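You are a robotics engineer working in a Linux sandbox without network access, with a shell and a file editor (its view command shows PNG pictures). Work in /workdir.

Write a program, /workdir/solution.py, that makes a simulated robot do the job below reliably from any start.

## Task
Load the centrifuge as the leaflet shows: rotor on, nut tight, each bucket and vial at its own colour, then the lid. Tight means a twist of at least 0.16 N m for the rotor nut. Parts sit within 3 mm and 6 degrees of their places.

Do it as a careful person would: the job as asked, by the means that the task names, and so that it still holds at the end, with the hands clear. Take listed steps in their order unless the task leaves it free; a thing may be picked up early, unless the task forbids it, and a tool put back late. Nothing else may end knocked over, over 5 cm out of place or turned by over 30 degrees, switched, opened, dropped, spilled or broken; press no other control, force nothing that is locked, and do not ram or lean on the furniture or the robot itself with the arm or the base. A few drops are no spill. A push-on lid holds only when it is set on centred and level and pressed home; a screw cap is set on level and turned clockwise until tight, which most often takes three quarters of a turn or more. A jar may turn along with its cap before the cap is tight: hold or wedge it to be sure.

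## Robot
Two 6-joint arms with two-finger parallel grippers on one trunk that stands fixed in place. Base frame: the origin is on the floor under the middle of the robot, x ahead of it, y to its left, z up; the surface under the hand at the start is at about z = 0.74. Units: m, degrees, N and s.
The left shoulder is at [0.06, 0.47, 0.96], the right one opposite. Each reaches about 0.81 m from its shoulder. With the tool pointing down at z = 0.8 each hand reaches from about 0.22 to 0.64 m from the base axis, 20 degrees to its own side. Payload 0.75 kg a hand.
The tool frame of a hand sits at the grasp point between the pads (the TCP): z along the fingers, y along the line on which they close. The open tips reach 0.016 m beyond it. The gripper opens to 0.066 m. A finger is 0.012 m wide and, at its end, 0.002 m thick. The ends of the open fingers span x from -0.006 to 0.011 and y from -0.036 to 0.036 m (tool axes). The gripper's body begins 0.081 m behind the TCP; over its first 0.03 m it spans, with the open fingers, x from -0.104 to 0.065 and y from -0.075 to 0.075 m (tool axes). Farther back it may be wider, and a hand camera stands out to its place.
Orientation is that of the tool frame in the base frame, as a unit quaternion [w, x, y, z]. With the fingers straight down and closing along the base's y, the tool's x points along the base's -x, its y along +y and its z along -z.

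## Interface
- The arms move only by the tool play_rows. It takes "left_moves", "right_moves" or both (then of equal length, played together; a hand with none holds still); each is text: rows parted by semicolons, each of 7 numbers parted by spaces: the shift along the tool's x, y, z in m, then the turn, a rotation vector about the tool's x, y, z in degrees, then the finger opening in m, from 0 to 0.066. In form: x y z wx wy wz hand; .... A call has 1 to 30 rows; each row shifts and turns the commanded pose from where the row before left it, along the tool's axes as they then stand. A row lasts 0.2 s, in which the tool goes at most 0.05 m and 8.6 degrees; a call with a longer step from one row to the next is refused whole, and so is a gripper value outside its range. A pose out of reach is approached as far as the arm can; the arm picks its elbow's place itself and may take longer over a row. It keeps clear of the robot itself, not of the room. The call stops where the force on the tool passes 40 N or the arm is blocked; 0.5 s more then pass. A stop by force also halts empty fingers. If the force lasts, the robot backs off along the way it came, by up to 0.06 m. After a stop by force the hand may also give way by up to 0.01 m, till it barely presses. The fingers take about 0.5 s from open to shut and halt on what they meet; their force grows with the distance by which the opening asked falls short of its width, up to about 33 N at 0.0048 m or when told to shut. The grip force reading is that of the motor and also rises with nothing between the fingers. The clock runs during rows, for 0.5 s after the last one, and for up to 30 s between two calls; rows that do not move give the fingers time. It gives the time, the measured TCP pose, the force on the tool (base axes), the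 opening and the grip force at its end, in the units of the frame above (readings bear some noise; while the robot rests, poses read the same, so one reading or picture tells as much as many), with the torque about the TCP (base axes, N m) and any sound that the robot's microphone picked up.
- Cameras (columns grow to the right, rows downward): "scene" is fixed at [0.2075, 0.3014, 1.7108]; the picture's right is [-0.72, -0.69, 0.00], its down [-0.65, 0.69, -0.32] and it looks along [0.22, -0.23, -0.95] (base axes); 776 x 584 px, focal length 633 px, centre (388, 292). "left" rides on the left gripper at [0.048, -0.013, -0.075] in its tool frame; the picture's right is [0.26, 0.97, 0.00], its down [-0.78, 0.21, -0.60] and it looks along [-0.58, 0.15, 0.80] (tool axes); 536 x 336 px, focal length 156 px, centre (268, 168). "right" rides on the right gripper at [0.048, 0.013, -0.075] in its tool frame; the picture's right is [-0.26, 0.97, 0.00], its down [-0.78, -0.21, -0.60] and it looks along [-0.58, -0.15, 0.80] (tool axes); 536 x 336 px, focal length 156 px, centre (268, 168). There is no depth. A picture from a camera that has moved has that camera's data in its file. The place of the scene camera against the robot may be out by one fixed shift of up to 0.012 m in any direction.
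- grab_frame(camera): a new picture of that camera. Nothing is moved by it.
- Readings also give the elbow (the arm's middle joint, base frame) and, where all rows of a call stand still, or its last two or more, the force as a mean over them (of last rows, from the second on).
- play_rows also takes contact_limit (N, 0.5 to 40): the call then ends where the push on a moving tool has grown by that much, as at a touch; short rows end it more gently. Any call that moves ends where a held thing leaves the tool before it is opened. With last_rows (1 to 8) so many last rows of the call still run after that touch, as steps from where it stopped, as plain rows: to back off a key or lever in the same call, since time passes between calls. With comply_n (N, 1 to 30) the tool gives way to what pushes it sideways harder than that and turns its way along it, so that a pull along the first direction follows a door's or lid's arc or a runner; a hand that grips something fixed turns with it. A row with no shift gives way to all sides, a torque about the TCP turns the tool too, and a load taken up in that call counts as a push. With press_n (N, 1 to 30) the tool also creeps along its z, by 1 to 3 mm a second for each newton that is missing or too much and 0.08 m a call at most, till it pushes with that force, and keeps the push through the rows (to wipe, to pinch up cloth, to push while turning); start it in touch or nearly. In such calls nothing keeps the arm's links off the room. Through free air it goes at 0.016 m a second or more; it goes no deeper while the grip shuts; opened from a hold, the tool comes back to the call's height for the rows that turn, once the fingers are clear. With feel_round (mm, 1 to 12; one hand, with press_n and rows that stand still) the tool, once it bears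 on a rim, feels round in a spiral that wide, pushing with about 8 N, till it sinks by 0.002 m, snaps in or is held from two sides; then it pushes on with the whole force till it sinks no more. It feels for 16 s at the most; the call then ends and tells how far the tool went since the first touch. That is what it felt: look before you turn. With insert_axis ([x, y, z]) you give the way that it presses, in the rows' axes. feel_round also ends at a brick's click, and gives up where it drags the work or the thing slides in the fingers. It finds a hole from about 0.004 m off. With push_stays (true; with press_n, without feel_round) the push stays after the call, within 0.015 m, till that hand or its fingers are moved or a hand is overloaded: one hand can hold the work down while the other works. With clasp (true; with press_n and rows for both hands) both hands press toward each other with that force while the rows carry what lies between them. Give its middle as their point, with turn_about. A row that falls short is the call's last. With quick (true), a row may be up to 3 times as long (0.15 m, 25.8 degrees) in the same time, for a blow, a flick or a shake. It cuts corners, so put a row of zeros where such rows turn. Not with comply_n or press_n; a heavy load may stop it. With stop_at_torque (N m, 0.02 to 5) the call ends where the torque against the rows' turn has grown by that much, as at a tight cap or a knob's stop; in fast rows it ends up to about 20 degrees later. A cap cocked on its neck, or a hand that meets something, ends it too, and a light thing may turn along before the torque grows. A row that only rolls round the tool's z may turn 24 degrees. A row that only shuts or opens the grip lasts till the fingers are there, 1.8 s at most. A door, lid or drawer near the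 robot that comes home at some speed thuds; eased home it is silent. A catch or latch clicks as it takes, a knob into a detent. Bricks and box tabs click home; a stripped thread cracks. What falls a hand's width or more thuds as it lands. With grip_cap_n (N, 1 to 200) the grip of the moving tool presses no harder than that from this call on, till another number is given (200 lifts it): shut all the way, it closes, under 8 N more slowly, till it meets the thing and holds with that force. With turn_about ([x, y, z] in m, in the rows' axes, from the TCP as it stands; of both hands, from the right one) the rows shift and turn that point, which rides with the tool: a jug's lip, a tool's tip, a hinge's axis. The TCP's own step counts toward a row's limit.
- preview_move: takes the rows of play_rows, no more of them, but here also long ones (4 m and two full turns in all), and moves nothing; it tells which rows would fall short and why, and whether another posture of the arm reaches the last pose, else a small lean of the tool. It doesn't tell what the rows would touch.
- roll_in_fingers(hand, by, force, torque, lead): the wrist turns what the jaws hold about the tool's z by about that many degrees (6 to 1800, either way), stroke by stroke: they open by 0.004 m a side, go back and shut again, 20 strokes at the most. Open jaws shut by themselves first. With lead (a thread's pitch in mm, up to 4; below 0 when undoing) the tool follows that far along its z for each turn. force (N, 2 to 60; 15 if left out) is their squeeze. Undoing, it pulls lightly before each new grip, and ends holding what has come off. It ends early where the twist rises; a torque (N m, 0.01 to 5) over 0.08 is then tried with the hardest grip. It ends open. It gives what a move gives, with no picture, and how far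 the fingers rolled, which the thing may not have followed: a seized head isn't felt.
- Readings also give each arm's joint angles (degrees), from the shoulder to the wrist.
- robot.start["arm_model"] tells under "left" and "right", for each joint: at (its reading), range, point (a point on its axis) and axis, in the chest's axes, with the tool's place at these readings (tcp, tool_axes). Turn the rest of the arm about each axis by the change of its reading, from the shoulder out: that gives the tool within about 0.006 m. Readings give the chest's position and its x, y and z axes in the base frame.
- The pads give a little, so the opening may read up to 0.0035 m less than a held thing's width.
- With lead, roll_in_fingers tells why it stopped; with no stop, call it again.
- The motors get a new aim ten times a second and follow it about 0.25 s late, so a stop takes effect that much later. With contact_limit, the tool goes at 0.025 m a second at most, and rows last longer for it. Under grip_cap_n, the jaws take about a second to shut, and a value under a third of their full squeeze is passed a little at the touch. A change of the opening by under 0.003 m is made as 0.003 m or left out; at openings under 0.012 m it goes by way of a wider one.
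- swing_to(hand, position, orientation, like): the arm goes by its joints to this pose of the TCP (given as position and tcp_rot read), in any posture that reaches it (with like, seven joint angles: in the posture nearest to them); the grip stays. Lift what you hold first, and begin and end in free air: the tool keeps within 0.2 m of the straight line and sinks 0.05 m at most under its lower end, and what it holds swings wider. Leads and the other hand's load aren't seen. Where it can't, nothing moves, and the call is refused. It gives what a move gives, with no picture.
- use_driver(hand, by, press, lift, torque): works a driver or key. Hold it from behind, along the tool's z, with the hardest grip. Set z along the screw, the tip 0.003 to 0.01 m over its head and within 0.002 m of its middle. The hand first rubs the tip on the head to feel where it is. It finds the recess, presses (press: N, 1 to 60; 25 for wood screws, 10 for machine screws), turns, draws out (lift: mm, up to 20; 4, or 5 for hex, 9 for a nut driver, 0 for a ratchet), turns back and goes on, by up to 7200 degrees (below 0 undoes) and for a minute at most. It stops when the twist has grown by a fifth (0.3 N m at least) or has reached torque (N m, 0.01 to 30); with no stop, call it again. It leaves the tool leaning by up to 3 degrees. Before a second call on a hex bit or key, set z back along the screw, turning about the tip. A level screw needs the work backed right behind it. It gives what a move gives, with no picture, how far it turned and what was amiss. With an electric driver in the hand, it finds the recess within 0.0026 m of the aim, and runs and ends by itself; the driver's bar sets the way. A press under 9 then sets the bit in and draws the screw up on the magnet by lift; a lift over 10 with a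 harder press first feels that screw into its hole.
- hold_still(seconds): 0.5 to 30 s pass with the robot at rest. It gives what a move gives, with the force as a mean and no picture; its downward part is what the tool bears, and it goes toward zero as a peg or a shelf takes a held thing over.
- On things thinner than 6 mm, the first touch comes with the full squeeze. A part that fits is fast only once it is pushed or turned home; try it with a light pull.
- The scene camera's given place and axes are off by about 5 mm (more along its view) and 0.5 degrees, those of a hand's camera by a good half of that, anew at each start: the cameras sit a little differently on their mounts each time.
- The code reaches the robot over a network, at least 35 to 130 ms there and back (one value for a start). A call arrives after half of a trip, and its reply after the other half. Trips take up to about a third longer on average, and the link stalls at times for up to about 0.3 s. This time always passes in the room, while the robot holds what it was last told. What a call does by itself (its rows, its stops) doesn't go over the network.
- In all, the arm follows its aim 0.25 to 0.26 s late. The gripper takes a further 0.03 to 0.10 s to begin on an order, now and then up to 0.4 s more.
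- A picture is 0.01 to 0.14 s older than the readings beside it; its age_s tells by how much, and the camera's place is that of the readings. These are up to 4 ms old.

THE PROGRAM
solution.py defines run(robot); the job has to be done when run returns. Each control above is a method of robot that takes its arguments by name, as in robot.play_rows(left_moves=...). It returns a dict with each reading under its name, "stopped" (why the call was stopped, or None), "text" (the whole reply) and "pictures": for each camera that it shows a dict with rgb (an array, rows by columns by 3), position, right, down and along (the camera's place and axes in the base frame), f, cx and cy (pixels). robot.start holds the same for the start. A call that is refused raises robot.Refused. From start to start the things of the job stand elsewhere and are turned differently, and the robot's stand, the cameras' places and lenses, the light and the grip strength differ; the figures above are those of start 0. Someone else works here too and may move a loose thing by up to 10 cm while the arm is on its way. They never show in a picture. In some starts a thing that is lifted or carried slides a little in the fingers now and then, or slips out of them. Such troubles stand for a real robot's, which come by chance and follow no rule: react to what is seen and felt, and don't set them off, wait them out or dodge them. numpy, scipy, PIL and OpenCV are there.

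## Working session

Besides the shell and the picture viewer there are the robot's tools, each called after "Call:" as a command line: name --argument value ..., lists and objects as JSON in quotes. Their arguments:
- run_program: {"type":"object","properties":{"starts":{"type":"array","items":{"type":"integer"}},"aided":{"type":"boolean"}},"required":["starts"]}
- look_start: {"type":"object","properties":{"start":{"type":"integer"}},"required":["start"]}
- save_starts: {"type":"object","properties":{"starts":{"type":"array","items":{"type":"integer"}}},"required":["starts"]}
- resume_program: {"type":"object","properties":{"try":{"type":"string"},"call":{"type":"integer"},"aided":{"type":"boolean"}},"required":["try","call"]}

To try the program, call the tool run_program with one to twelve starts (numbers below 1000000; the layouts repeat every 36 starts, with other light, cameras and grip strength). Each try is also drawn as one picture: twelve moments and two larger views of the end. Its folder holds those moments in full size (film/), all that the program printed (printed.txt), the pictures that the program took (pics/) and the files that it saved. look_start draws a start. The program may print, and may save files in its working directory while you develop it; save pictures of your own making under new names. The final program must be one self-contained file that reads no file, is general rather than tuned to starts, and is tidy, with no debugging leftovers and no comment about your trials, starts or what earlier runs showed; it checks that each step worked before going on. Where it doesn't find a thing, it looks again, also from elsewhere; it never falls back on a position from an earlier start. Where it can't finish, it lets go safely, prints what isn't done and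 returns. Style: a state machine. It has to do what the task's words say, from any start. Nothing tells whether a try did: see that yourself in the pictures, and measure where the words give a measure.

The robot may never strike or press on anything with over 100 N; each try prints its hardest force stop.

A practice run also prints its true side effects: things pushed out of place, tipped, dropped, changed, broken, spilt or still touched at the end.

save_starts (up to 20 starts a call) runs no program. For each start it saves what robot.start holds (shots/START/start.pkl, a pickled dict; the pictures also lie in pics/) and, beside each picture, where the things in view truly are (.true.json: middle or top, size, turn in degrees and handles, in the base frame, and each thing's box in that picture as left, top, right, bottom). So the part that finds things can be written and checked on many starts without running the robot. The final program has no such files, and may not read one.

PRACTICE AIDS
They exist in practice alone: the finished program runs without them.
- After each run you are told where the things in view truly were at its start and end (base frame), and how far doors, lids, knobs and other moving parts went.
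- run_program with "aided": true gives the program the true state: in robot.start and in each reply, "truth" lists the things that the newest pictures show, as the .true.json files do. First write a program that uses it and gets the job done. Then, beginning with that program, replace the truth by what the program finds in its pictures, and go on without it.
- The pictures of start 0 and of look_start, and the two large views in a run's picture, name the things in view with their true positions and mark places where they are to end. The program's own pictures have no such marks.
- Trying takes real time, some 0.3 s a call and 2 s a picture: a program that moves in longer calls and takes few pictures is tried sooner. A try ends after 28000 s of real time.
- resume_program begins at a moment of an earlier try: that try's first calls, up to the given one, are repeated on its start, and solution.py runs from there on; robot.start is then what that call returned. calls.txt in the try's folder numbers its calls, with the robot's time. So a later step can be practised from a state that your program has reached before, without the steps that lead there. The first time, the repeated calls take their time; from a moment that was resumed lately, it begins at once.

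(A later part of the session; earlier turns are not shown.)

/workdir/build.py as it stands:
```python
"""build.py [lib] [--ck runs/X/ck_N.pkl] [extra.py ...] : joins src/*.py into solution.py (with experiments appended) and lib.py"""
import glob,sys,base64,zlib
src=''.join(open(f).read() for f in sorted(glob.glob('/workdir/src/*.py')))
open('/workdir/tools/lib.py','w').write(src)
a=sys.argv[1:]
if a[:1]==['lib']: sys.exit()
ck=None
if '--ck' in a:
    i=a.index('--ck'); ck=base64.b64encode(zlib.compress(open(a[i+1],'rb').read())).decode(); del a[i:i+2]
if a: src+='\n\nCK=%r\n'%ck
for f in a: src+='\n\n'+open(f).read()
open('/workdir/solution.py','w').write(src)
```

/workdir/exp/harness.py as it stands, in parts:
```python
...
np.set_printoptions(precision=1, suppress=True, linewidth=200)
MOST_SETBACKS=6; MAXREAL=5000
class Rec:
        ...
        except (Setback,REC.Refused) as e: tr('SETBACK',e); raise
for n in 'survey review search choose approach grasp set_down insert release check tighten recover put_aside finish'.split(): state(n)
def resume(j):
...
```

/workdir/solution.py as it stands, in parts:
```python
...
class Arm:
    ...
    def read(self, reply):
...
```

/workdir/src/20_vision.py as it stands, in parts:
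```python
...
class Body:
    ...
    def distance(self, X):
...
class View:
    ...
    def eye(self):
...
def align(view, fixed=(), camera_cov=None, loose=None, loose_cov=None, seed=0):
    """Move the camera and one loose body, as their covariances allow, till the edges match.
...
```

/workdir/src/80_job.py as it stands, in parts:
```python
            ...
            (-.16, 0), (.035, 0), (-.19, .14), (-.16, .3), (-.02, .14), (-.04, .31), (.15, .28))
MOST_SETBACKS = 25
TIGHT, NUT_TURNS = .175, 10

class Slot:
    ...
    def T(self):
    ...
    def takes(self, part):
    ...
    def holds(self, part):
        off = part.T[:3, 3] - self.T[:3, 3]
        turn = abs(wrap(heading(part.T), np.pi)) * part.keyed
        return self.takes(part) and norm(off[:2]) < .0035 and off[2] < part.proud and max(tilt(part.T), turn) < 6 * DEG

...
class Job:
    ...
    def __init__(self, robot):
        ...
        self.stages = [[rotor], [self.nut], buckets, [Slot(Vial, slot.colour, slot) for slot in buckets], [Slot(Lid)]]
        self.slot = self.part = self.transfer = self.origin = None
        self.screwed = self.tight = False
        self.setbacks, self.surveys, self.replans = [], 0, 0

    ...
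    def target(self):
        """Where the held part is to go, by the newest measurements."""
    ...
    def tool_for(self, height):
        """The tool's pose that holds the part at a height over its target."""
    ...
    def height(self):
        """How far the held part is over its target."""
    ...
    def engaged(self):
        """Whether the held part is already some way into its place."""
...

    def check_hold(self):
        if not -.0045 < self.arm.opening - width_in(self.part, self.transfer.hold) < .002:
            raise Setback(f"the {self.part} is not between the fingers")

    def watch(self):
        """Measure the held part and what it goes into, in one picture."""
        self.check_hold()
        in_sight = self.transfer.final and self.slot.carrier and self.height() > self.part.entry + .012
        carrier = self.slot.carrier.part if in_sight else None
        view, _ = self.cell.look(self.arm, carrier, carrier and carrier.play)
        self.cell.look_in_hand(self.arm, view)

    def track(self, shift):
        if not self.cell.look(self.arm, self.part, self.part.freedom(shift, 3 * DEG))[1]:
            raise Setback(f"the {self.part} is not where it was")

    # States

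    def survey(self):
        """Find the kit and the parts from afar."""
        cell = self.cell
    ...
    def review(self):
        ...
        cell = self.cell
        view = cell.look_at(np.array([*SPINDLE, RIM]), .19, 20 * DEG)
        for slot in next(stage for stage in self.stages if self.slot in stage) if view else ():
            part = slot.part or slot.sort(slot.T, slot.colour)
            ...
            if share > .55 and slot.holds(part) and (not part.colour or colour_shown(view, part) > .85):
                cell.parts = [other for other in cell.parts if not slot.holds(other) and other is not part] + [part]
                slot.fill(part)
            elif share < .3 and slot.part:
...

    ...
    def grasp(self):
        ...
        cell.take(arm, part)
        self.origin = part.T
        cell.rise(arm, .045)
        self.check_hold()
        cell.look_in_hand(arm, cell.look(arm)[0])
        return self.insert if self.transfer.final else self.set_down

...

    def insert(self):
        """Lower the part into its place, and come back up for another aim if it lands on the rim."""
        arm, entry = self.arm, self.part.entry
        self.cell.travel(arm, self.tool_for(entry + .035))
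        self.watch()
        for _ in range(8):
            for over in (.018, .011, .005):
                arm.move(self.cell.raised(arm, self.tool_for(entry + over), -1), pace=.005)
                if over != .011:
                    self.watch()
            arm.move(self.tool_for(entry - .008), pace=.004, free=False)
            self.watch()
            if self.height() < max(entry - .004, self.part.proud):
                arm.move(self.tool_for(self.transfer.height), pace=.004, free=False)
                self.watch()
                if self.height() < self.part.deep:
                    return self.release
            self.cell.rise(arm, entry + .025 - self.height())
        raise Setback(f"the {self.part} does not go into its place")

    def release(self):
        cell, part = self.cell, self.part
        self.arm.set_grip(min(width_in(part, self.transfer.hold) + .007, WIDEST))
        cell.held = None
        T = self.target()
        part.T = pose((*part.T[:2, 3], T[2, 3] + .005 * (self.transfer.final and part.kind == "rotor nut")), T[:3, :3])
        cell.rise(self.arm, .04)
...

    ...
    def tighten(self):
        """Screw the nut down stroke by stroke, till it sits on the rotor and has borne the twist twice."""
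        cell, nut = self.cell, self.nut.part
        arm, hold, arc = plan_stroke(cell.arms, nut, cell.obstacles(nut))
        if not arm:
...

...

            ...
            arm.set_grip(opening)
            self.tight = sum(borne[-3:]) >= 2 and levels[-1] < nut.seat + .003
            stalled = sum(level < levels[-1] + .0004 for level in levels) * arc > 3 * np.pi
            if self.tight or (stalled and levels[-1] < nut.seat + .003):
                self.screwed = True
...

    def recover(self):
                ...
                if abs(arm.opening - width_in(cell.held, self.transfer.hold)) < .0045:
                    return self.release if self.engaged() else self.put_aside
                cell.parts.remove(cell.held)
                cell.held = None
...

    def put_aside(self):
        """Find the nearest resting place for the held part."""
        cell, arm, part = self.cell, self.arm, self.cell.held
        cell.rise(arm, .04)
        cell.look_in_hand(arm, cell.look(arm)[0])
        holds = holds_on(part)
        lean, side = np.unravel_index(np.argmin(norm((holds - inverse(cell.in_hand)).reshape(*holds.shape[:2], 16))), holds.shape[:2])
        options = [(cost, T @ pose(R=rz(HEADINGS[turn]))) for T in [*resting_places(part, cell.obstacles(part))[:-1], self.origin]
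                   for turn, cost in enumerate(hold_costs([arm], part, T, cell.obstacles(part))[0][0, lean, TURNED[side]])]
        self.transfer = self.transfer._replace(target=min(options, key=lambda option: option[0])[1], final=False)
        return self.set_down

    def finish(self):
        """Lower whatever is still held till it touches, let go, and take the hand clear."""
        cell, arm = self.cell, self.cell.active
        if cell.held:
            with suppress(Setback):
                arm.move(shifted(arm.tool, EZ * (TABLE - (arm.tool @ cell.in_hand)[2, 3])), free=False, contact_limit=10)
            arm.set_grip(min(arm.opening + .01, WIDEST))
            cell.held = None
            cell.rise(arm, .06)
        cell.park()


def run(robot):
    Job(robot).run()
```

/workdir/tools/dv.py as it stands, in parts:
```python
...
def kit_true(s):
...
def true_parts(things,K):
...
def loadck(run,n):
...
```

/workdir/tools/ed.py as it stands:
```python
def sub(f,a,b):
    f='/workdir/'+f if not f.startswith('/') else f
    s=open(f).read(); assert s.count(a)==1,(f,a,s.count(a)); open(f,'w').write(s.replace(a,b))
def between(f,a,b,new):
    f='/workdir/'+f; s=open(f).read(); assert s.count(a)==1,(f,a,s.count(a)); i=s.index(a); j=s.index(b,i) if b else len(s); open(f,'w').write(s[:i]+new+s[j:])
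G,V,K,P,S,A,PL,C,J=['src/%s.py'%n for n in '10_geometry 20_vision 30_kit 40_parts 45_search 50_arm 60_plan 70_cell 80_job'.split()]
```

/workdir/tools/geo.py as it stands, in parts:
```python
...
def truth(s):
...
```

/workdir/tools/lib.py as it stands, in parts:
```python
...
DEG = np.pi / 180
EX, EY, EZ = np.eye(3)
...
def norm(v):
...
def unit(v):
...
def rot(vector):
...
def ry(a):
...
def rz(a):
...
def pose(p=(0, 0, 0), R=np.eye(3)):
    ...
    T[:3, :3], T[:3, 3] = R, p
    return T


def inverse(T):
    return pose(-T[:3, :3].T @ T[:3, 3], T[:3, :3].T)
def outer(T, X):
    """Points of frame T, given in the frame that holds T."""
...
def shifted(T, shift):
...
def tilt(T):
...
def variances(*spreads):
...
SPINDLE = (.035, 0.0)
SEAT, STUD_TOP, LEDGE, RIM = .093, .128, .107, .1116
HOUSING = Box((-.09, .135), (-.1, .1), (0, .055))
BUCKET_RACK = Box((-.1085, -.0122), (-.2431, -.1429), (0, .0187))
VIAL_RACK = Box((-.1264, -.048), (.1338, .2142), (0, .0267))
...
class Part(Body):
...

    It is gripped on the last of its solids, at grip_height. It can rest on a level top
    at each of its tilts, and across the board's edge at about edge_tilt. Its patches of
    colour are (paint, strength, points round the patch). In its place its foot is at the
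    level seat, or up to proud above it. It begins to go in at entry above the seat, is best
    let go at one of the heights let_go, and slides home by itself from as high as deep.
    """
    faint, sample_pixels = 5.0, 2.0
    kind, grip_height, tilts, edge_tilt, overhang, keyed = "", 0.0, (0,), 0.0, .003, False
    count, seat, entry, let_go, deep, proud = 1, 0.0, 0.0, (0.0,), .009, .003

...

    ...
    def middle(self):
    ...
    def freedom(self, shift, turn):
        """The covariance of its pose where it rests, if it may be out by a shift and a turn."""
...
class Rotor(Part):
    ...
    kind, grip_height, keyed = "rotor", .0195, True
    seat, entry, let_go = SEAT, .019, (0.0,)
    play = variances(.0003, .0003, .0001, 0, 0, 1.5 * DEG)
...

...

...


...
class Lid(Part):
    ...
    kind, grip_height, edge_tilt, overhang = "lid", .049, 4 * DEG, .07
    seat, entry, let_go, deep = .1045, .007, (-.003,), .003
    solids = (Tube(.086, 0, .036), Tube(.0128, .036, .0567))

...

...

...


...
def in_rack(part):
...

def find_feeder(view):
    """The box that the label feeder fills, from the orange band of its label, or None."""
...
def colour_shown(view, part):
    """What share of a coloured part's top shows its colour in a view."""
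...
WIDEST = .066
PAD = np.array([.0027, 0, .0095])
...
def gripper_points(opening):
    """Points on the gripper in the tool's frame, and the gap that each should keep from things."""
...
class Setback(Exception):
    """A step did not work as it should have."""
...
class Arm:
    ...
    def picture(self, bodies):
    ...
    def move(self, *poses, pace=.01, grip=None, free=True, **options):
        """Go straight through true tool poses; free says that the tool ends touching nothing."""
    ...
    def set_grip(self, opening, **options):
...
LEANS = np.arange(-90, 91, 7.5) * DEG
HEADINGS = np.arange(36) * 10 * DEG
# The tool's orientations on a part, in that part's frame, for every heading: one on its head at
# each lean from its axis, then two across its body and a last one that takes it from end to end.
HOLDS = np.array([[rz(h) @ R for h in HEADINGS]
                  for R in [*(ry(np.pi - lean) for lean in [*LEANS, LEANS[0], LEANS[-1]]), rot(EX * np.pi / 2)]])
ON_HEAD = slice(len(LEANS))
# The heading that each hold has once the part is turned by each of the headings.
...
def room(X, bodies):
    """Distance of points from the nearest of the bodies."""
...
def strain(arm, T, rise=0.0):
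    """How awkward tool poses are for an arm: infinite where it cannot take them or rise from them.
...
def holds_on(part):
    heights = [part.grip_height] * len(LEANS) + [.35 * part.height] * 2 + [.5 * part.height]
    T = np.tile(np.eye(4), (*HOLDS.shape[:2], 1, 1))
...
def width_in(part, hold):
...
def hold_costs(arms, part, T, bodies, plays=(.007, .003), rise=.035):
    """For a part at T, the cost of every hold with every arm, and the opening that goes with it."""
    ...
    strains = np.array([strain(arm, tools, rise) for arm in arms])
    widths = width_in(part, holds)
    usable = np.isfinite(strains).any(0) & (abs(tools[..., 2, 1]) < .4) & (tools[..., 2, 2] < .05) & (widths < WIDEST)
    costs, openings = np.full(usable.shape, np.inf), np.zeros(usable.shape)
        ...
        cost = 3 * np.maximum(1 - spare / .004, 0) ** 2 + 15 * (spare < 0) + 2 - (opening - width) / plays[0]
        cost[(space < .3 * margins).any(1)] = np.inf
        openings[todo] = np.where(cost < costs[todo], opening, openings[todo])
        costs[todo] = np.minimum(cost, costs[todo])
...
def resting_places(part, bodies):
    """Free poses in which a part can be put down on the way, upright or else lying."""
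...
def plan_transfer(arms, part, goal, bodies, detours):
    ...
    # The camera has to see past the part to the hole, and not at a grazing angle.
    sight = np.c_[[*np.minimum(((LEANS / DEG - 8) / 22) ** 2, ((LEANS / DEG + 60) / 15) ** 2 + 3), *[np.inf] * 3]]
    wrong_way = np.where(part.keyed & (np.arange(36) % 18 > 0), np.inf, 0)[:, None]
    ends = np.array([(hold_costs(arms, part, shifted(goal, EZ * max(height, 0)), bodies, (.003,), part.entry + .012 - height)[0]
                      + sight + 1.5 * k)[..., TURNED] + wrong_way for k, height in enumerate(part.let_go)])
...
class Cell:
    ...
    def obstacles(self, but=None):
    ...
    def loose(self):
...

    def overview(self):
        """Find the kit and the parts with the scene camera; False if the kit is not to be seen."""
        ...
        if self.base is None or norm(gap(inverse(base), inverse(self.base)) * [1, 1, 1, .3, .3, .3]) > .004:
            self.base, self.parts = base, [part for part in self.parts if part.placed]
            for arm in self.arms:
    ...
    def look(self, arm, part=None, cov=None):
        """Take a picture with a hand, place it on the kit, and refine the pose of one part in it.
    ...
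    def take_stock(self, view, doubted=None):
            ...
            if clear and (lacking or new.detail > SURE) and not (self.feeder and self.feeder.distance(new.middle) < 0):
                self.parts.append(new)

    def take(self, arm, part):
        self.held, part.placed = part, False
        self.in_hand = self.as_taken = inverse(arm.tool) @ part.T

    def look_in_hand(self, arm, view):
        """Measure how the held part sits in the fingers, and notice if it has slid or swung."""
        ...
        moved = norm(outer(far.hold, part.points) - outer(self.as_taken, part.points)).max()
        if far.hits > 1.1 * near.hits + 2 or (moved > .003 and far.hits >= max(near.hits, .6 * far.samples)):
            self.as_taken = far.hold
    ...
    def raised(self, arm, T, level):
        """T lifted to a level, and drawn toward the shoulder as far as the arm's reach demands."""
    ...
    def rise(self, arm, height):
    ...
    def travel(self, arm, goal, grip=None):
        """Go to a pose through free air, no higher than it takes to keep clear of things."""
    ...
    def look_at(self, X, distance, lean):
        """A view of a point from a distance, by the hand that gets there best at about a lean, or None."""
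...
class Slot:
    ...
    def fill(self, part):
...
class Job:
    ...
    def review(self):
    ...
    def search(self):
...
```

```bash
cd /workdir/tools && cat > e1.py <<'EOF'
from ed import *
# parts
sub(P,'''    level seat, or up to proud above it. It begins''','''    level seat, or up to proud above it and loose beside it. It begins''')
sub(P,'count, seat, entry, let_go, deep, proud = 1, 0.0, 0.0, (0.0,), .009, .003','count, seat, entry, let_go, deep, proud, astray = 1, 0.0, 0.0, (0.0,), .009, .006, .006')
sub(P,'seat, entry, let_go = SEAT, .019, (0.0,)','seat, entry, let_go = SEAT, .0235, (0.0,)')
sub(P,'seat, entry, let_go, deep = .1045, .007, (-.003,), .003','seat, entry, let_go, deep, proud, astray = .1045, .007, (-.003,), .003, .003, .0035')
between(P,'''    It is gripped on the last''','''    """
    faint''','''    It is gripped on the last of its solids, at grip_height. It can rest on a level top
    at each of its tilts, and across the board's edge at about edge_tilt. Its patches of
    colour are (paint, strength, points round the patch). In its place its foot is at the
    level seat; it may be seen up to proud above that and astray beside it. It begins to go
    in at entry above the seat, is best let go at one of the heights let_go, and slides home
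    by itself from as high as deep.
''')
sub(J,'''        return self.takes(part) and norm(off[:2]) < .0035 and off[2] < part.proud and max(tilt(part.T), turn) < 6 * DEG''',
'''        level = max(tilt(part.T), turn) < 6 * DEG
        return self.takes(part) and level and norm(off[:2]) < part.astray and off[2] < part.proud''')
# plan: open past the head of an upright part
sub(PL,'''    widths = width_in(part, holds)
''','''    widths = np.maximum(width_in(part, holds), part.width * (tilt(T) < 33 * DEG))
''')
sub(PL,'part.entry + .012 - height)','part.entry + .008 - height)')
# cell
sub(C,'''        if far.hits > 1.1 * near.hits + 2 or (moved > .003 and far.hits >= max(near.hits, .6 * far.samples)):''',
'''        if far.hits > max(1.1 * near.hits + 2, .4 * far.samples) or (moved > .003 and far.hits >= max(near.hits, .6 * far.samples)):''')
sub(C,'''                self.parts.append(new)

''','''                self.parts.append(new)
        for part in self.loose():
            push_clear(part)

''')
sub(S,'''def find_feeder(view):''','''def push_clear(part):
    """Shift a part that seems to reach into the side of the housing or of a rack, till it only touches."""
    X = outer(part.T, part.points)
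    for box in () if in_rack(part) else (HOUSING, BUCKET_RACK, VIAL_RACK):
        within = X[box.distance(X + EZ * .004) < 0]
        if len(within):
            shifts = [*(np.eye(3) * (box.high - within.min(0)))[:2], *(np.eye(3) * (box.low - within.max(0)))[:2]]
            shift = min(shifts, key=norm)
            part.T = shifted(part.T, shift * (norm(shift) < .006))


def find_feeder(view):''')
# job
between(J,'    def check_hold(self):','    def track(self, shift):','''    def check_hold(self):
        if not -.0045 < self.arm.opening - width_in(self.part, self.transfer.hold) < .002:
            raise Setback(f"the {self.part} is not between the fingers")

    def watch(self):
        """Measure the held part and what it goes into, in one picture."""
        self.check_hold()
        cell, final = self.cell, self.transfer.final
        off = (self.arm.tool @ cell.in_hand - self.target())[:3, 3]
        in_sight = final and self.slot.carrier and norm(off[:2]) < .03 and off[2] > self.part.entry + .012
        carrier = self.slot.carrier.part if in_sight else None
        cell.look_in_hand(self.arm, cell.look(self.arm, carrier, carrier and carrier.play)[0])
        if final and cell.in_hand[:3, 2] @ self.transfer.hold[2, :3] < np.cos(MOST_SWING):
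            raise Setback(f"the {self.part} has swung round in the fingers")

    def let_go(self):
        self.arm.set_grip(min(max(width_in(self.part, self.transfer.hold), self.part.width) + .007, WIDEST))
        self.cell.held = None

''')
sub(J,'MOST_SETBACKS = 25\n','MOST_SETBACKS, MOST_SWING = 25, 18 * DEG\n')
sub(J,'''        self.slot = self.part = self.transfer = self.origin = None
        self.screwed = self.tight = False''','''        self.slot = self.part = self.transfer = self.origin = self.taken_at = None
        self.screwed = self.tight = self.diverted = False''')
sub(J,'''        self.origin = part.T
        cell.rise(arm, .045)
        self.check_hold()
        cell.look_in_hand(arm, cell.look(arm)[0])
''','''        self.origin, self.taken_at, self.diverted = part.T, arm.tool, False
        cell.rise(arm, .045)
        self.watch()
''')
between(J,'    def insert(self):','        T = self.target()\n        part.T = pose','''    def insert(self):
        """Lower the part into its place; if it lands on the rim, come back up and aim away from that side."""
        cell, arm, entry, aside = self.cell, self.arm, self.part.entry, np.zeros(3)
        cell.travel(arm, self.tool_for(entry + .035))
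        self.watch()
        for _ in range(8):
            for over in (.018, .011, .005):
                arm.move(cell.raised(arm, shifted(self.tool_for(entry + over), aside), -1), pace=.005)
                if over != .011:
                    self.watch()
            arm.move(shifted(self.tool_for(entry - .007), aside), pace=.004, free=False)
            self.watch()
            if self.height() < max(entry - .003, self.part.proud):
                arm.move(self.tool_for(self.transfer.height), pace=.004, free=False)
                self.watch()
                if self.height() < self.part.deep:
                    return self.release
            aside = .0006 * unit((self.target() - self.part.T)[:3, 3] * [1, 1, 0])
            cell.rise(arm, entry + .025 - self.height())
        raise Setback(f"the {self.part} does not go into its place")

    def release(self):
        cell, part = self.cell, self.part
        self.let_go()
''')
sub(J,'''        cell, nut = self.cell, self.nut.part
''','''        cell, nut, rotor = self.cell, self.nut.part, self.stages[0][0].part
''')
sub(J,'''            self.tight = sum(borne[-3:]) >= 2 and levels[-1] < nut.seat + .003
            stalled = sum(level < levels[-1] + .0004 for level in levels) * arc > 3 * np.pi
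            if self.tight or (stalled and levels[-1] < nut.seat + .003):''','''            down = levels[-1] < max(nut.seat, rotor.T[2, 3] + rotor.height) + .003
            self.tight = sum(borne[-3:]) >= 2 and down or sum(borne[-5:]) == 5
            stalled = sum(level < levels[-1] + .0004 for level in levels) * arc > 3 * np.pi
            if self.tight or (stalled and down):''')
sub(J,'''                    return self.release if self.engaged() else self.put_aside
''','''                    return self.release if self.engaged() else self.put_back if self.diverted else self.put_aside
''')
between(J,'    def put_aside(self):','    def finish(self):','''    def put_aside(self):
        """Find the easiest resting place for the held part, as it now sits in the fingers."""
        cell, arm, part = self.cell, self.arm, self.part
        self.diverted = True
        cell.rise(arm, .04)
        cell.look_in_hand(arm, cell.look(arm)[0])
        bodies, part.T = cell.obstacles(part), self.origin
        places = [T for T in (*resting_places(part, bodies), self.origin) if T is not self.origin or not in_rack(part)]
        places = np.array([T @ pose(R=rz(turn)) for T in places for turn in HEADINGS]).reshape(-1, 4, 4)
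        tools, (points, margins) = places @ inverse(cell.in_hand), gripper_points(arm.opening + .008)
        spare = (room(points @ np.swapaxes(tools[:, :3, :3], 1, 2) + tools[:, None, :3, 3], bodies) - margins).min(1)
        costs = strain(arm, tools, .035) + np.where(spare > 0, .004 / (abs(spare) + .001), np.inf)
        costs += 2 * tools[:, 2, 2] - 3 * places[:, 2, 2] + places[:, 2, 3] / .06
        if not np.isfinite(costs).any():
            return self.put_back
        self.transfer = self.transfer._replace(target=places[np.argmin(costs)], final=False)
        return self.set_down

    def put_back(self):
        """Return the held part to where it was taken from, and let it go there."""
        self.cell.travel(self.arm, shifted(self.taken_at, EZ * .05))
        with suppress(Setback):
            self.arm.move(self.taken_at, pace=.005, free=False)
        self.let_go()
        self.part.T = self.origin
        return self.recover

''')
sub(J,'''            arm.set_grip(min(arm.opening + .01, WIDEST))
            cell.held = None
''','''            self.let_go()
''')
sub(J,'''        view = cell.look_at(np.array([*SPINDLE, RIM]), .19, 20 * DEG)
''','''        cell.parts = [part for part in cell.parts if part.placed or norm(part.middle[:2] - SPINDLE) > .08]
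        view = cell.look_at(np.array([*SPINDLE, RIM]), .19, 20 * DEG)
''')
sub(J,'''                cell.parts = [other for other in cell.parts if not slot.holds(other) and other is not part] + [part]
''','''                cell.parts += [part] * (not slot.part)
''')
sub(C,'''        self.parts = base''' if False else 'def overview(self):','def overview(self):')
EOF
python e1.py; cd ..; sed -i 's/MAXREAL=5000/MAXREAL=2900/; s/recover put_aside finish/recover put_aside put_back finish/' exp/harness.py; python build.py lib; cat tools/routes.py; sed -n '/def review/,/def search/p' src/80_job.py
```

```text
from dv import *
from multiprocessing import Pool
def one(s):
    K=kit_true(s); parts=true_parts(truth(s),K); rb=Fake(start(s)); arms=[Arm(rb,x) for x in('left','right')]
    for a in arms: a.base=inverse(K)
    for p in parts:
        t=p.info['tilt']
        if t>33:
            m=p.middle; R=rz((p.info['yaw']+90)*DEG-heading(K))
            if (R[:,0]@m<0)==(FLIP==0): R=R@rz(np.pi)
            R=R@ry(t*DEG); p.T=pose(m-R[:,2]*p.height/2,R)
    kit=Kit(); sur=surroundings(inverse(K),Box((-.02,.6),(-.7,-.345),(-.1,.066))); out=[]; t0=time.time()
    stages=[[(Rotor,None,SPINDLE)],[(Nut,None,SPINDLE)]]+[[(S,c,tuple(np.add(SPINDLE,at))) for c,at in Rotor.holes] for S in(Bucket,Vial)]+[[(Lid,None,SPINDLE)]]
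    for slots in stages:
        it=0
        while slots:
            it+=1
            pairs=[(sl,p) for sl in [max(slots,key=lambda sl:min(norm(a.root(a.errors)[:2,3]-sl[2]) for a in arms))] for p in parts if not p.placed and type(p) is sl[0] and p.colour==sl[1]]
            def plan(sl,p,d): return plan_transfer(arms,p,pose((*sl[2],p.seat)),[kit,*sur]+[q for q in parts if q is not p],d),sl,p
            g,sl,p=min((plan(*x,False) for x in pairs),key=lambda x:x[0].cost)
            if g.cost>STOP_COST+3:
                g,sl,p=min((plan(*x,True) for x in pairs),key=lambda x:x[0].cost)
            if not np.isfinite(g.cost) or it>14: out.append('NOPLAN '+str(p)); break
            lean=np.arcsin(-g.hold[2,0])/DEG
            out.append('%s%s%s%.0f/%.0f%s'%(p.kind[-3] if p.kind=='rotor nut' else p.kind[0],'~' if p.lying else '',g.arm.side[0].upper(),lean,g.cost,('^%d'%(g.height*1000) if g.height>.006 else '') if g.final else '>(%d,%d,%d%s)'%(*g.target[:3,3]*1000,' ly' if tilt(g.target)>.5 else '')))
            p.T=g.target
            if g.final: p.placed=True; slots.remove(sl)
    return '%d %.0fs '%(s,time.time()-t0)+' '.join(o for o in out if ALL or len(o)>6 or o[0] in 'rnl')
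ALL=0
FLIP=int(sys.argv[2]) if len(sys.argv)>2 else 0
for o in Pool(2).imap(one,eval(sys.argv[1])): print(o,flush=True)
    def review(self):
        """Look into the bowl, and see which places of the present stage are truly filled."""
        cell = self.cell
        cell.parts = [part for part in cell.parts if part.placed or norm(part.middle[:2] - SPINDLE) > .08]
        view = cell.look_at(np.array([*SPINDLE, RIM]), .19, 20 * DEG)
        for slot in next(stage for stage in self.stages if self.slot in stage) if view else ():
            part = slot.part or slot.sort(slot.T, slot.colour)
            before = part.T
            fit = align(view, loose=part, loose_cov=part.freedom(.0012, 3 * DEG) + variances(0, 0, part.proud / 3, 0, 0, 0))
            share = fit.hits[1] / fit.samples[1] if fit.samples[1] >= 25 else .45
            if share > .55 and slot.holds(part) and (not part.colour or colour_shown(view, part) > .85):
                cell.parts += [part] * (not slot.part)
                slot.fill(part)
            elif share < .3 and slot.part:
                cell.parts.remove(part)
                slot.part = None
            else:
                part.T = before
        return self.search

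    def search(self):
```

```bash
cd /workdir/tools && cat > e1.py <<'EOF'
from ed import *
between(J,'    def review(self):','    def search(self):','''    def review(self):
        """Look into the bowl, each time from another angle, and see which places of this stage are truly filled."""
        cell = self.cell
        view = cell.look_at(np.array([*SPINDLE, RIM]), .19, (20, 20, 0, -20, 35)[self.surveys % 5] * DEG)
        for slot in next(stage for stage in self.stages if self.slot in stage) if view else ():
            near = [part for part in filter(slot.takes, cell.loose()) if norm((part.T - slot.T)[:2, 3]) < .015]
            part = slot.part or (near[0] if near else slot.sort(slot.T, slot.colour))
            before, known = part.T, part in cell.parts
            fit = align(view, loose=part, loose_cov=part.freedom(.0015, 3 * DEG) + variances(0, 0, part.proud / 4, 0, 0, 0))
            share = fit.hits[1] / fit.samples[1] if fit.samples[1] >= 25 else .45
            if share > .55 and slot.holds(part) and (not part.colour or colour_shown(view, part) > .85):
                cell.parts += [] if known else [part]
                slot.fill(part)
            elif share < .3 and known:
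                cell.parts.remove(part)
                slot.part = None
            else:
                part.T = before
        return self.search

''')
EOF
python e1.py; cd ..; python build.py lib; cd tools; python routes.py "[4,9,19,23,15,27,34,17,31,35]"
```

```text
4 66s rR38/6 n~L38/13>(-125,-90,0) nL38/4 bR45/13^20 b~R-60/11>(-125,-45,0) bR0/7>(-125,-45,0) vL45/9^12 lL38/5
9 36s rR38/6 nL38/5 bL38/9^13 bR0/7>(-125,-90,0) lL38/4
19 74s rR7/0 nL7/5>(-125,90,0) nR7/0 v~L-82/20>(-68,-78,55) NOPLAN red vial lL38/5
23 84s rR45/7 nL15/11>(-125,90,0) nR38/6 bR52/15^20 bR7/13>(-125,-45,0) vL15/16>(-125,90,0) vR52/11^12 vL-52/9 v~L45/15>(-125,-45,0) lL-60/12
15 53s rR30/4 n~L-45/10>(-125,90,0) nL15/0 bR0/5>(-125,-45,0) lL15/0
27 32s rR30/7>(-152,0,0) rL15/1 nL15/1 v~L-82/13>(-68,78,55) lL15/1
34 65s rR30/3 nL30/5 bR38/9^13 bR0/7>(-125,-90,0) b~R90/23>(-68,-78,55) lL30/4
17 29s rL30/5 nL0/0 lL7/0
31 28s rR7/0 nR30/2 lL-60/12
35 25s rR30/6>(-152,-45,0) rL7/0 nL0/6>(-125,90,0) nL7/0 lL15/0
```

```bash
cd /workdir/tools; python sum.py 026_start199 | tail -12 | cut -c1-260; ls ../runs/026_start199 | grep ck_ | sort -t_ -k2 -n | tr '\n' ' '; python routes.py "[19]" 1
```

```text
269 blue vial R30/2.0 (0.3 0.0 35) (1.8 -0.3 2)
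295 red vial t87 L-82/18.0 STAGE slid[ 0.4 -0.1 4. ][-0. 3.6 -0.1]
317 red vial R15/0.3 slid[-4.4 0.1 1.4][-0.2 -4.8 0.1] (0.8 1.0 41) slid[ 6.3 0.7 -2.5][-0.5 6.5 0.1] slid[-3.5 0.3 1.1][-0.4 -3.9 0.1] (3.2 1.8 34) (0.2 0.2 5)
353 blue vial R30/2.9 slid[ 0.9 1.3 -0.7][-1.1 1.1 0.6] (0.9 -0.8 35) (0.8 -1.4 3) !!379: there is no way to take the red vial to its place
381 SURVEY  - [] + [red vial[-49 109 9] t88 d258] !!387: there is no way to take the red vial to its place
389 SURVEY  - [] + [red vial[-49 109 9] t88 d245] !!395: there is no way to take the red vial to its place
397 SURVEY  - [] + [red vial[-49 109 9] t88 d258] !!403: there is no way to take the red vial to its place
405 SURVEY  - [] + [red vial[-49 109 9] t88 d245] !!411: there is no way to take the red vial to its place
413 SURVEY  - [] + [red vial[-49 109 9] t88 d245] !!419: there is no way to take the red vial to its place
421 SURVEY  - [] + [red vial[-49 109 9] t88 d258] !!427: there is no way to take the red vial to its place
429 FINISH
430 END real 1282 of 1470 ['there is no 
ck_14.pkl ck_24.pkl ck_38.pkl ck_50.pkl ck_64.pkl ck_170.pkl ck_181.pkl ck_195.pkl ck_205.pkl ck_219.pkl ck_231.pkl ck_245.pkl ck_255.pkl ck_269.pkl ck_281.pkl ck_295.pkl ck_317.pkl ck_331.pkl ck_353.pkl ck_365.pkl ck_379.pkl ck_387.pkl ck_395.pkl ck_403.pkl ck_411.pkl ck_419.pkl ck_427.pkl 19 54s rR7/0 nL7/5>(-125,90,0) nR7/0 v~L-90/67>(-125,30,7 ly) v~R-82/17>(-68,-78,55) NOPLAN red vial lL38/5
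```

```bash
cd /workdir/tools; cat > t1.py <<'EOF'
from dv import *
j=loadck('026_start199',379); c=j.cell
p=[p for p in c.loose() if p.kind=='vial'][0]; print(p.middle*1000,p.T[:3,2],tilt(p.T)/DEG,[ (str(q),(q.middle*1000).round()) for q in c.loose()])
K=kit_true(19)
for q in true_parts(truth(19),K): 
    if q.info['tilt']>33: print(q,q.middle*1000,q.info)
X=outer(p.T,p.points); print('pen',HOUSING.distance(X).min()*1000, VIAL_RACK.distance(X).min()*1000)
push_clear(p); X=outer(p.T,p.points); print('pen',HOUSING.distance(X).min()*1000,p.middle*1000)
T0=p.T
for dy in(-.0005,0,.0005,.001,.002):
    p.T=shifted(T0,EY*dy)
    co,op=hold_costs(c.arms,p,p.T,c.obstacles(p)); print(dy,np.isfinite(co).sum(),[(a,l,h,round(co[a,l,h],1)) for a,l,h in np.argwhere(np.isfinite(co))][:8])
EOF
python t1.py
```

```text
[-49.71 107.61   9.27] [1.   0.04 0.  ] 89.77700338338539 [('lid', array([102., 202.,  27.])), ('red vial', array([-50., 108.,   9.]))]
red vial [-14.48 144.93   9.  ] {'name': 'red vial', 'centre': [0.405, 0.05, 0.759], 'size': [0.018, 0.018, 0.06], 'yaw': 138.0, 'tilt': 88, 'foot_top_z': [0.745, 0.772]}
red vial [-49.05 109.26   8.  ] {'name': 'red vial', 'centre': [0.373, 0.012, 0.758], 'size': [0.018, 0.018, 0.06], 'yaw': -84.0, 'tilt': 88, 'foot_top_z': [0.747, 0.77]}
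pen -1.2818101026148832 19.49200623942382
pen 0.0 [-49.71 108.89   9.27]
-0.0005 0 []
0 2 [(np.int64(0), np.int64(27), np.int64(6), np.float64(23.8)), (np.int64(0), np.int64(27), np.int64(7), np.float64(26.1))]
0.0005 2 [(np.int64(0), np.int64(27), np.int64(6), np.float64(24.4)), (np.int64(0), np.int64(27), np.int64(7), np.float64(25.1))]
0.001 2 [(np.int64(0), np.int64(27), np.int64(6), np.float64(25.0)), (np.int64(0), np.int64(27), np.int64(7), np.float64(24.1))]
0.002 2 [(np.int64(0), np.int64(27), np.int64(6), np.float64(25.4)), (np.int64(0), np.int64(27), np.int64(7), np.float64(7.5))]
```

```bash
cd /workdir/tools; cat >> t1.py <<'EOF'
p.T=T0; H=holds_on(p); pts,mg=gripper_points(.066)
for sh in (0,.0015):
  for h in range(4,10):
    T=p.T@H[27,h]@pose((0,0,-sh)); X=outer(T,pts); sp=room(X,c.obstacles(p)); k=np.argmin(sp-mg)
    print(sh,h,'tool z',T[:3,2],'strain',[float(strain(a,T,.035)) for a in c.arms],'spare %.1f space %.1f'%((sp-mg)[k]*1000,sp[k]*1000),pts[k]*1000,X[k]*1000)
  for h in range(26,33):
    T=p.T@H[27,h]@pose((0,0,-sh)); 
    if T[2,2]<0: print(h,T[:3,2])
print((p.T@H[27])[:,2,2])
EOF
python t1.py | tail -18
```

```text
0 2 [(np.int64(0), np.int64(27), np.int64(6), np.float64(23.8)), (np.int64(0), np.int64(27), np.int64(7), np.float64(26.1))]
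0.0005 2 [(np.int64(0), np.int64(27), np.int64(6), np.float64(24.4)), (np.int64(0), np.int64(27), np.int64(7), np.float64(25.1))]
0.001 2 [(np.int64(0), np.int64(27), np.int64(6), np.float64(25.0)), (np.int64(0), np.int64(27), np.int64(7), np.float64(24.1))]
0.002 2 [(np.int64(0), np.int64(27), np.int64(6), np.float64(25.4)), (np.int64(0), np.int64(27), np.int64(7), np.float64(7.5))]
0 4 tool z [ 0.03 -0.77 -0.64] strain [3.6656559158226285, inf] spare -10.4 space -4.8 [ 67. -24. -69.] [-77.37 209.42  10.39]
0 5 tool z [ 0.03 -0.64 -0.77] strain [1.941267434001022, inf] spare -4.3 space 1.3 [ 67. -24. -69.] [-77.37 207.67  27.99]
0 6 tool z [ 0.02 -0.5  -0.87] strain [0.6361655905294361, inf] spare -0.3 space 2.0 [ 14.68 -36.41 -19.  ] [-87.06 132.17  27.82]
0 7 tool z [ 0.02 -0.34 -0.94] strain [0.2113108787484667, inf] spare -1.9 space 1.1 [-18.5 -37.5 -30. ] [-87.13 101.11  53.49]
0 8 tool z [ 0.01 -0.17 -0.98] strain [0.09387534970273204, inf] spare -6.5 space -4.2 [-14.54 -36.41 -19.  ] [-85.78  95.55  40.18]
0 9 tool z [ 0.  0. -1.] strain [0.1391481363794288, 2.350414685702343] spare -10.0 space -5.0 [-25.  61. -60.] [11.98 83.39 79.  ]
0.0015 4 tool z [ 0.03 -0.77 -0.64] strain [3.6642590108006914, inf] spare -9.2 space -3.6 [ 67. -24. -69.] [-77.41 210.57  11.36]
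0.0015 5 tool z [ 0.03 -0.64 -0.77] strain [1.9385542951924821, inf] spare -4.5 space -2.2 [ 14.68 -36.41 -19.  ] [-87.19 136.01  24.41]
0.0015 6 tool z [ 0.02 -0.5  -0.87] strain [0.6354414475781593, inf] spare 0.3 space 2.6 [ 14.68 -36.41 -19.  ] [-87.09 132.92  29.12]
0.0015 7 tool z [ 0.02 -0.34 -0.94] strain [0.21114189480392254, inf] spare -1.4 space 1.6 [-18.5 -37.5 -30. ] [-87.15 101.62  54.9 ]
0.0015 8 tool z [ 0.01 -0.17 -0.98] strain [0.09384795123910487, inf] spare -6.5 space -4.2 [-14.54 -36.41 -19.  ] [-85.8   95.81  41.66]
0.0015 9 tool z [ 0.  0. -1.] strain [0.13946644734637498, 2.351698871861258] spare -10.0 space -5.0 [-25.  61. -60.] [11.97 83.39 80.5 ]
[-0.   -0.17 -0.34 -0.5  -0.64 -0.77 -0.87 -0.94 -0.98 -1.   -0.98 -0.94 -0.87 -0.77 -0.64 -0.5  -0.34 -0.17  0.    0.17  0.34  0.5   0.64  0.77  0.87  0.94  0.98  1.    0.98  0.94  0.87  0.77  0.64
  0.5   0.34  0.17]
```

```bash
cd /workdir/tools; cat > e1.py <<'EOF'
from ed import *
between(PL,"# The tool's orientations on a part","ON_HEAD =","""# The tool's orientations on a part, in that part's frame, for every heading: one on its head at
# each lean from its axis, then two across its body and two that take it from end to end.
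HOLDS = np.array([[rz(h) @ R for h in HEADINGS] for R in [
    *(ry(np.pi - lean) for lean in [*LEANS, LEANS[0], LEANS[-1]]), rot(EX * np.pi / 2), rot(-EX * np.pi / 2)]])
""")
between(PL,"    heights = [part.grip_height]","    return T\n\n\ndef width_in","""    heights = [part.grip_height] * len(LEANS) + [.35 * part.height] * 2 + [.5 * part.height] * 2
    T = np.tile(np.eye(4), (*HOLDS.shape[:2], 1, 1))
    T[..., :3, :3], T[..., :3, 3] = HOLDS, np.outer(heights, EZ)[:, None] - HOLDS @ PAD
    T[-2:] = T[-2:] @ pose(EZ * -.0015)
""")
sub(PL,"*[np.inf] * 3]]","*[np.inf] * 4]]")
sub(PL,"        cost[(space < .3 * margins).any(1)] = np.inf\n","""        graze = (.3 * margins - space).max(1)
        cost += np.where(graze > .0012, np.inf, 25 * (graze > 0))
""")
EOF
python e1.py; cd ..; python build.py lib; cd tools; python t1.py | head -10 | sed 's/np.int64//g; s/np.float64//g' | cut -c1-200; python routes.py "[19,23]" 0;  python routes.py "[19,34]" 1
```

```text
[-49.71 107.61   9.27] [1.   0.04 0.  ] 89.77700338338539 [('lid', array([102., 202.,  27.])), ('red vial', array([-50., 108.,   9.]))]
red vial [-14.48 144.93   9.  ] {'name': 'red vial', 'centre': [0.405, 0.05, 0.759], 'size': [0.018, 0.018, 0.06], 'yaw': 138.0, 'tilt': 88, 'foot_top_z': [0.745, 0.772]}
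red vial [-49.05 109.26   8.  ] {'name': 'red vial', 'centre': [0.373, 0.012, 0.758], 'size': [0.018, 0.018, 0.06], 'yaw': -84.0, 'tilt': 88, 'foot_top_z': [0.747, 0.77]}
pen -1.2818101026148832 19.49200623942382
pen 0.0 [-49.71 108.89   9.27]
-0.0005 4 [((0), (27), (6), (7.6)), ((0), (27), (7), (26.1)), ((0), (28), (24), (54.0)), ((0), (28), (25), (29.6))]
0 4 [((0), (27), (6), (7.9)), ((0), (27), (7), (25.0)), ((0), (28), (24), (54.0)), ((0), (28), (25), (28.7))]
0.0005 4 [((0), (27), (6), (8.0)), ((0), (27), (7), (24.1)), ((0), (28), (24), (54.0)), ((0), (28), (25), (27.7))]
0.001 4 [((0), (27), (6), (8.1)), ((0), (27), (7), (23.2)), ((0), (28), (24), (54.0)), ((0), (28), (25), (26.9))]
0.002 4 [((0), (27), (6), (8.2)), ((0), (27), (7), (6.8)), ((0), (28), (24), (54.0)), ((0), (28), (25), (25.3))]
19 89s rR7/0 nL7/5>(-125,90,0) nR7/0 v~L-82/20>(-68,-78,55) v~L-0/55>(-125,30,7 ly) v~R-82/16>(-68,-78,55) lL38/5
23 85s rR45/7 nL15/11>(-125,90,0) nR38/6 bR52/15^20 bR7/13>(-125,-45,0) vL15/16>(-125,90,0) vR52/11^12 vL-52/9 v~L45/15>(-125,-45,0) lL-60/12
19 97s rR7/0 nL7/5>(-125,90,0) nR7/0 v~L-0/57>(-125,30,7 ly) v~R-82/17>(-68,-78,55) v~L-90/67>(-125,30,7 ly) v~R-82/16>(-68,-78,55) lL38/5
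34 67s rR30/3 nL30/5 bR38/9^13 bR0/7>(-125,-90,0) b~R-60/10>(-125,-90,0) lL30/4
```

```bash
cd /workdir && python build.py exp/harness.py && python -c "import ast;ast.parse(open('solution.py').read())" && python -m pyflakes solution.py 2>/dev/null | head
```

```text
(no output)
```

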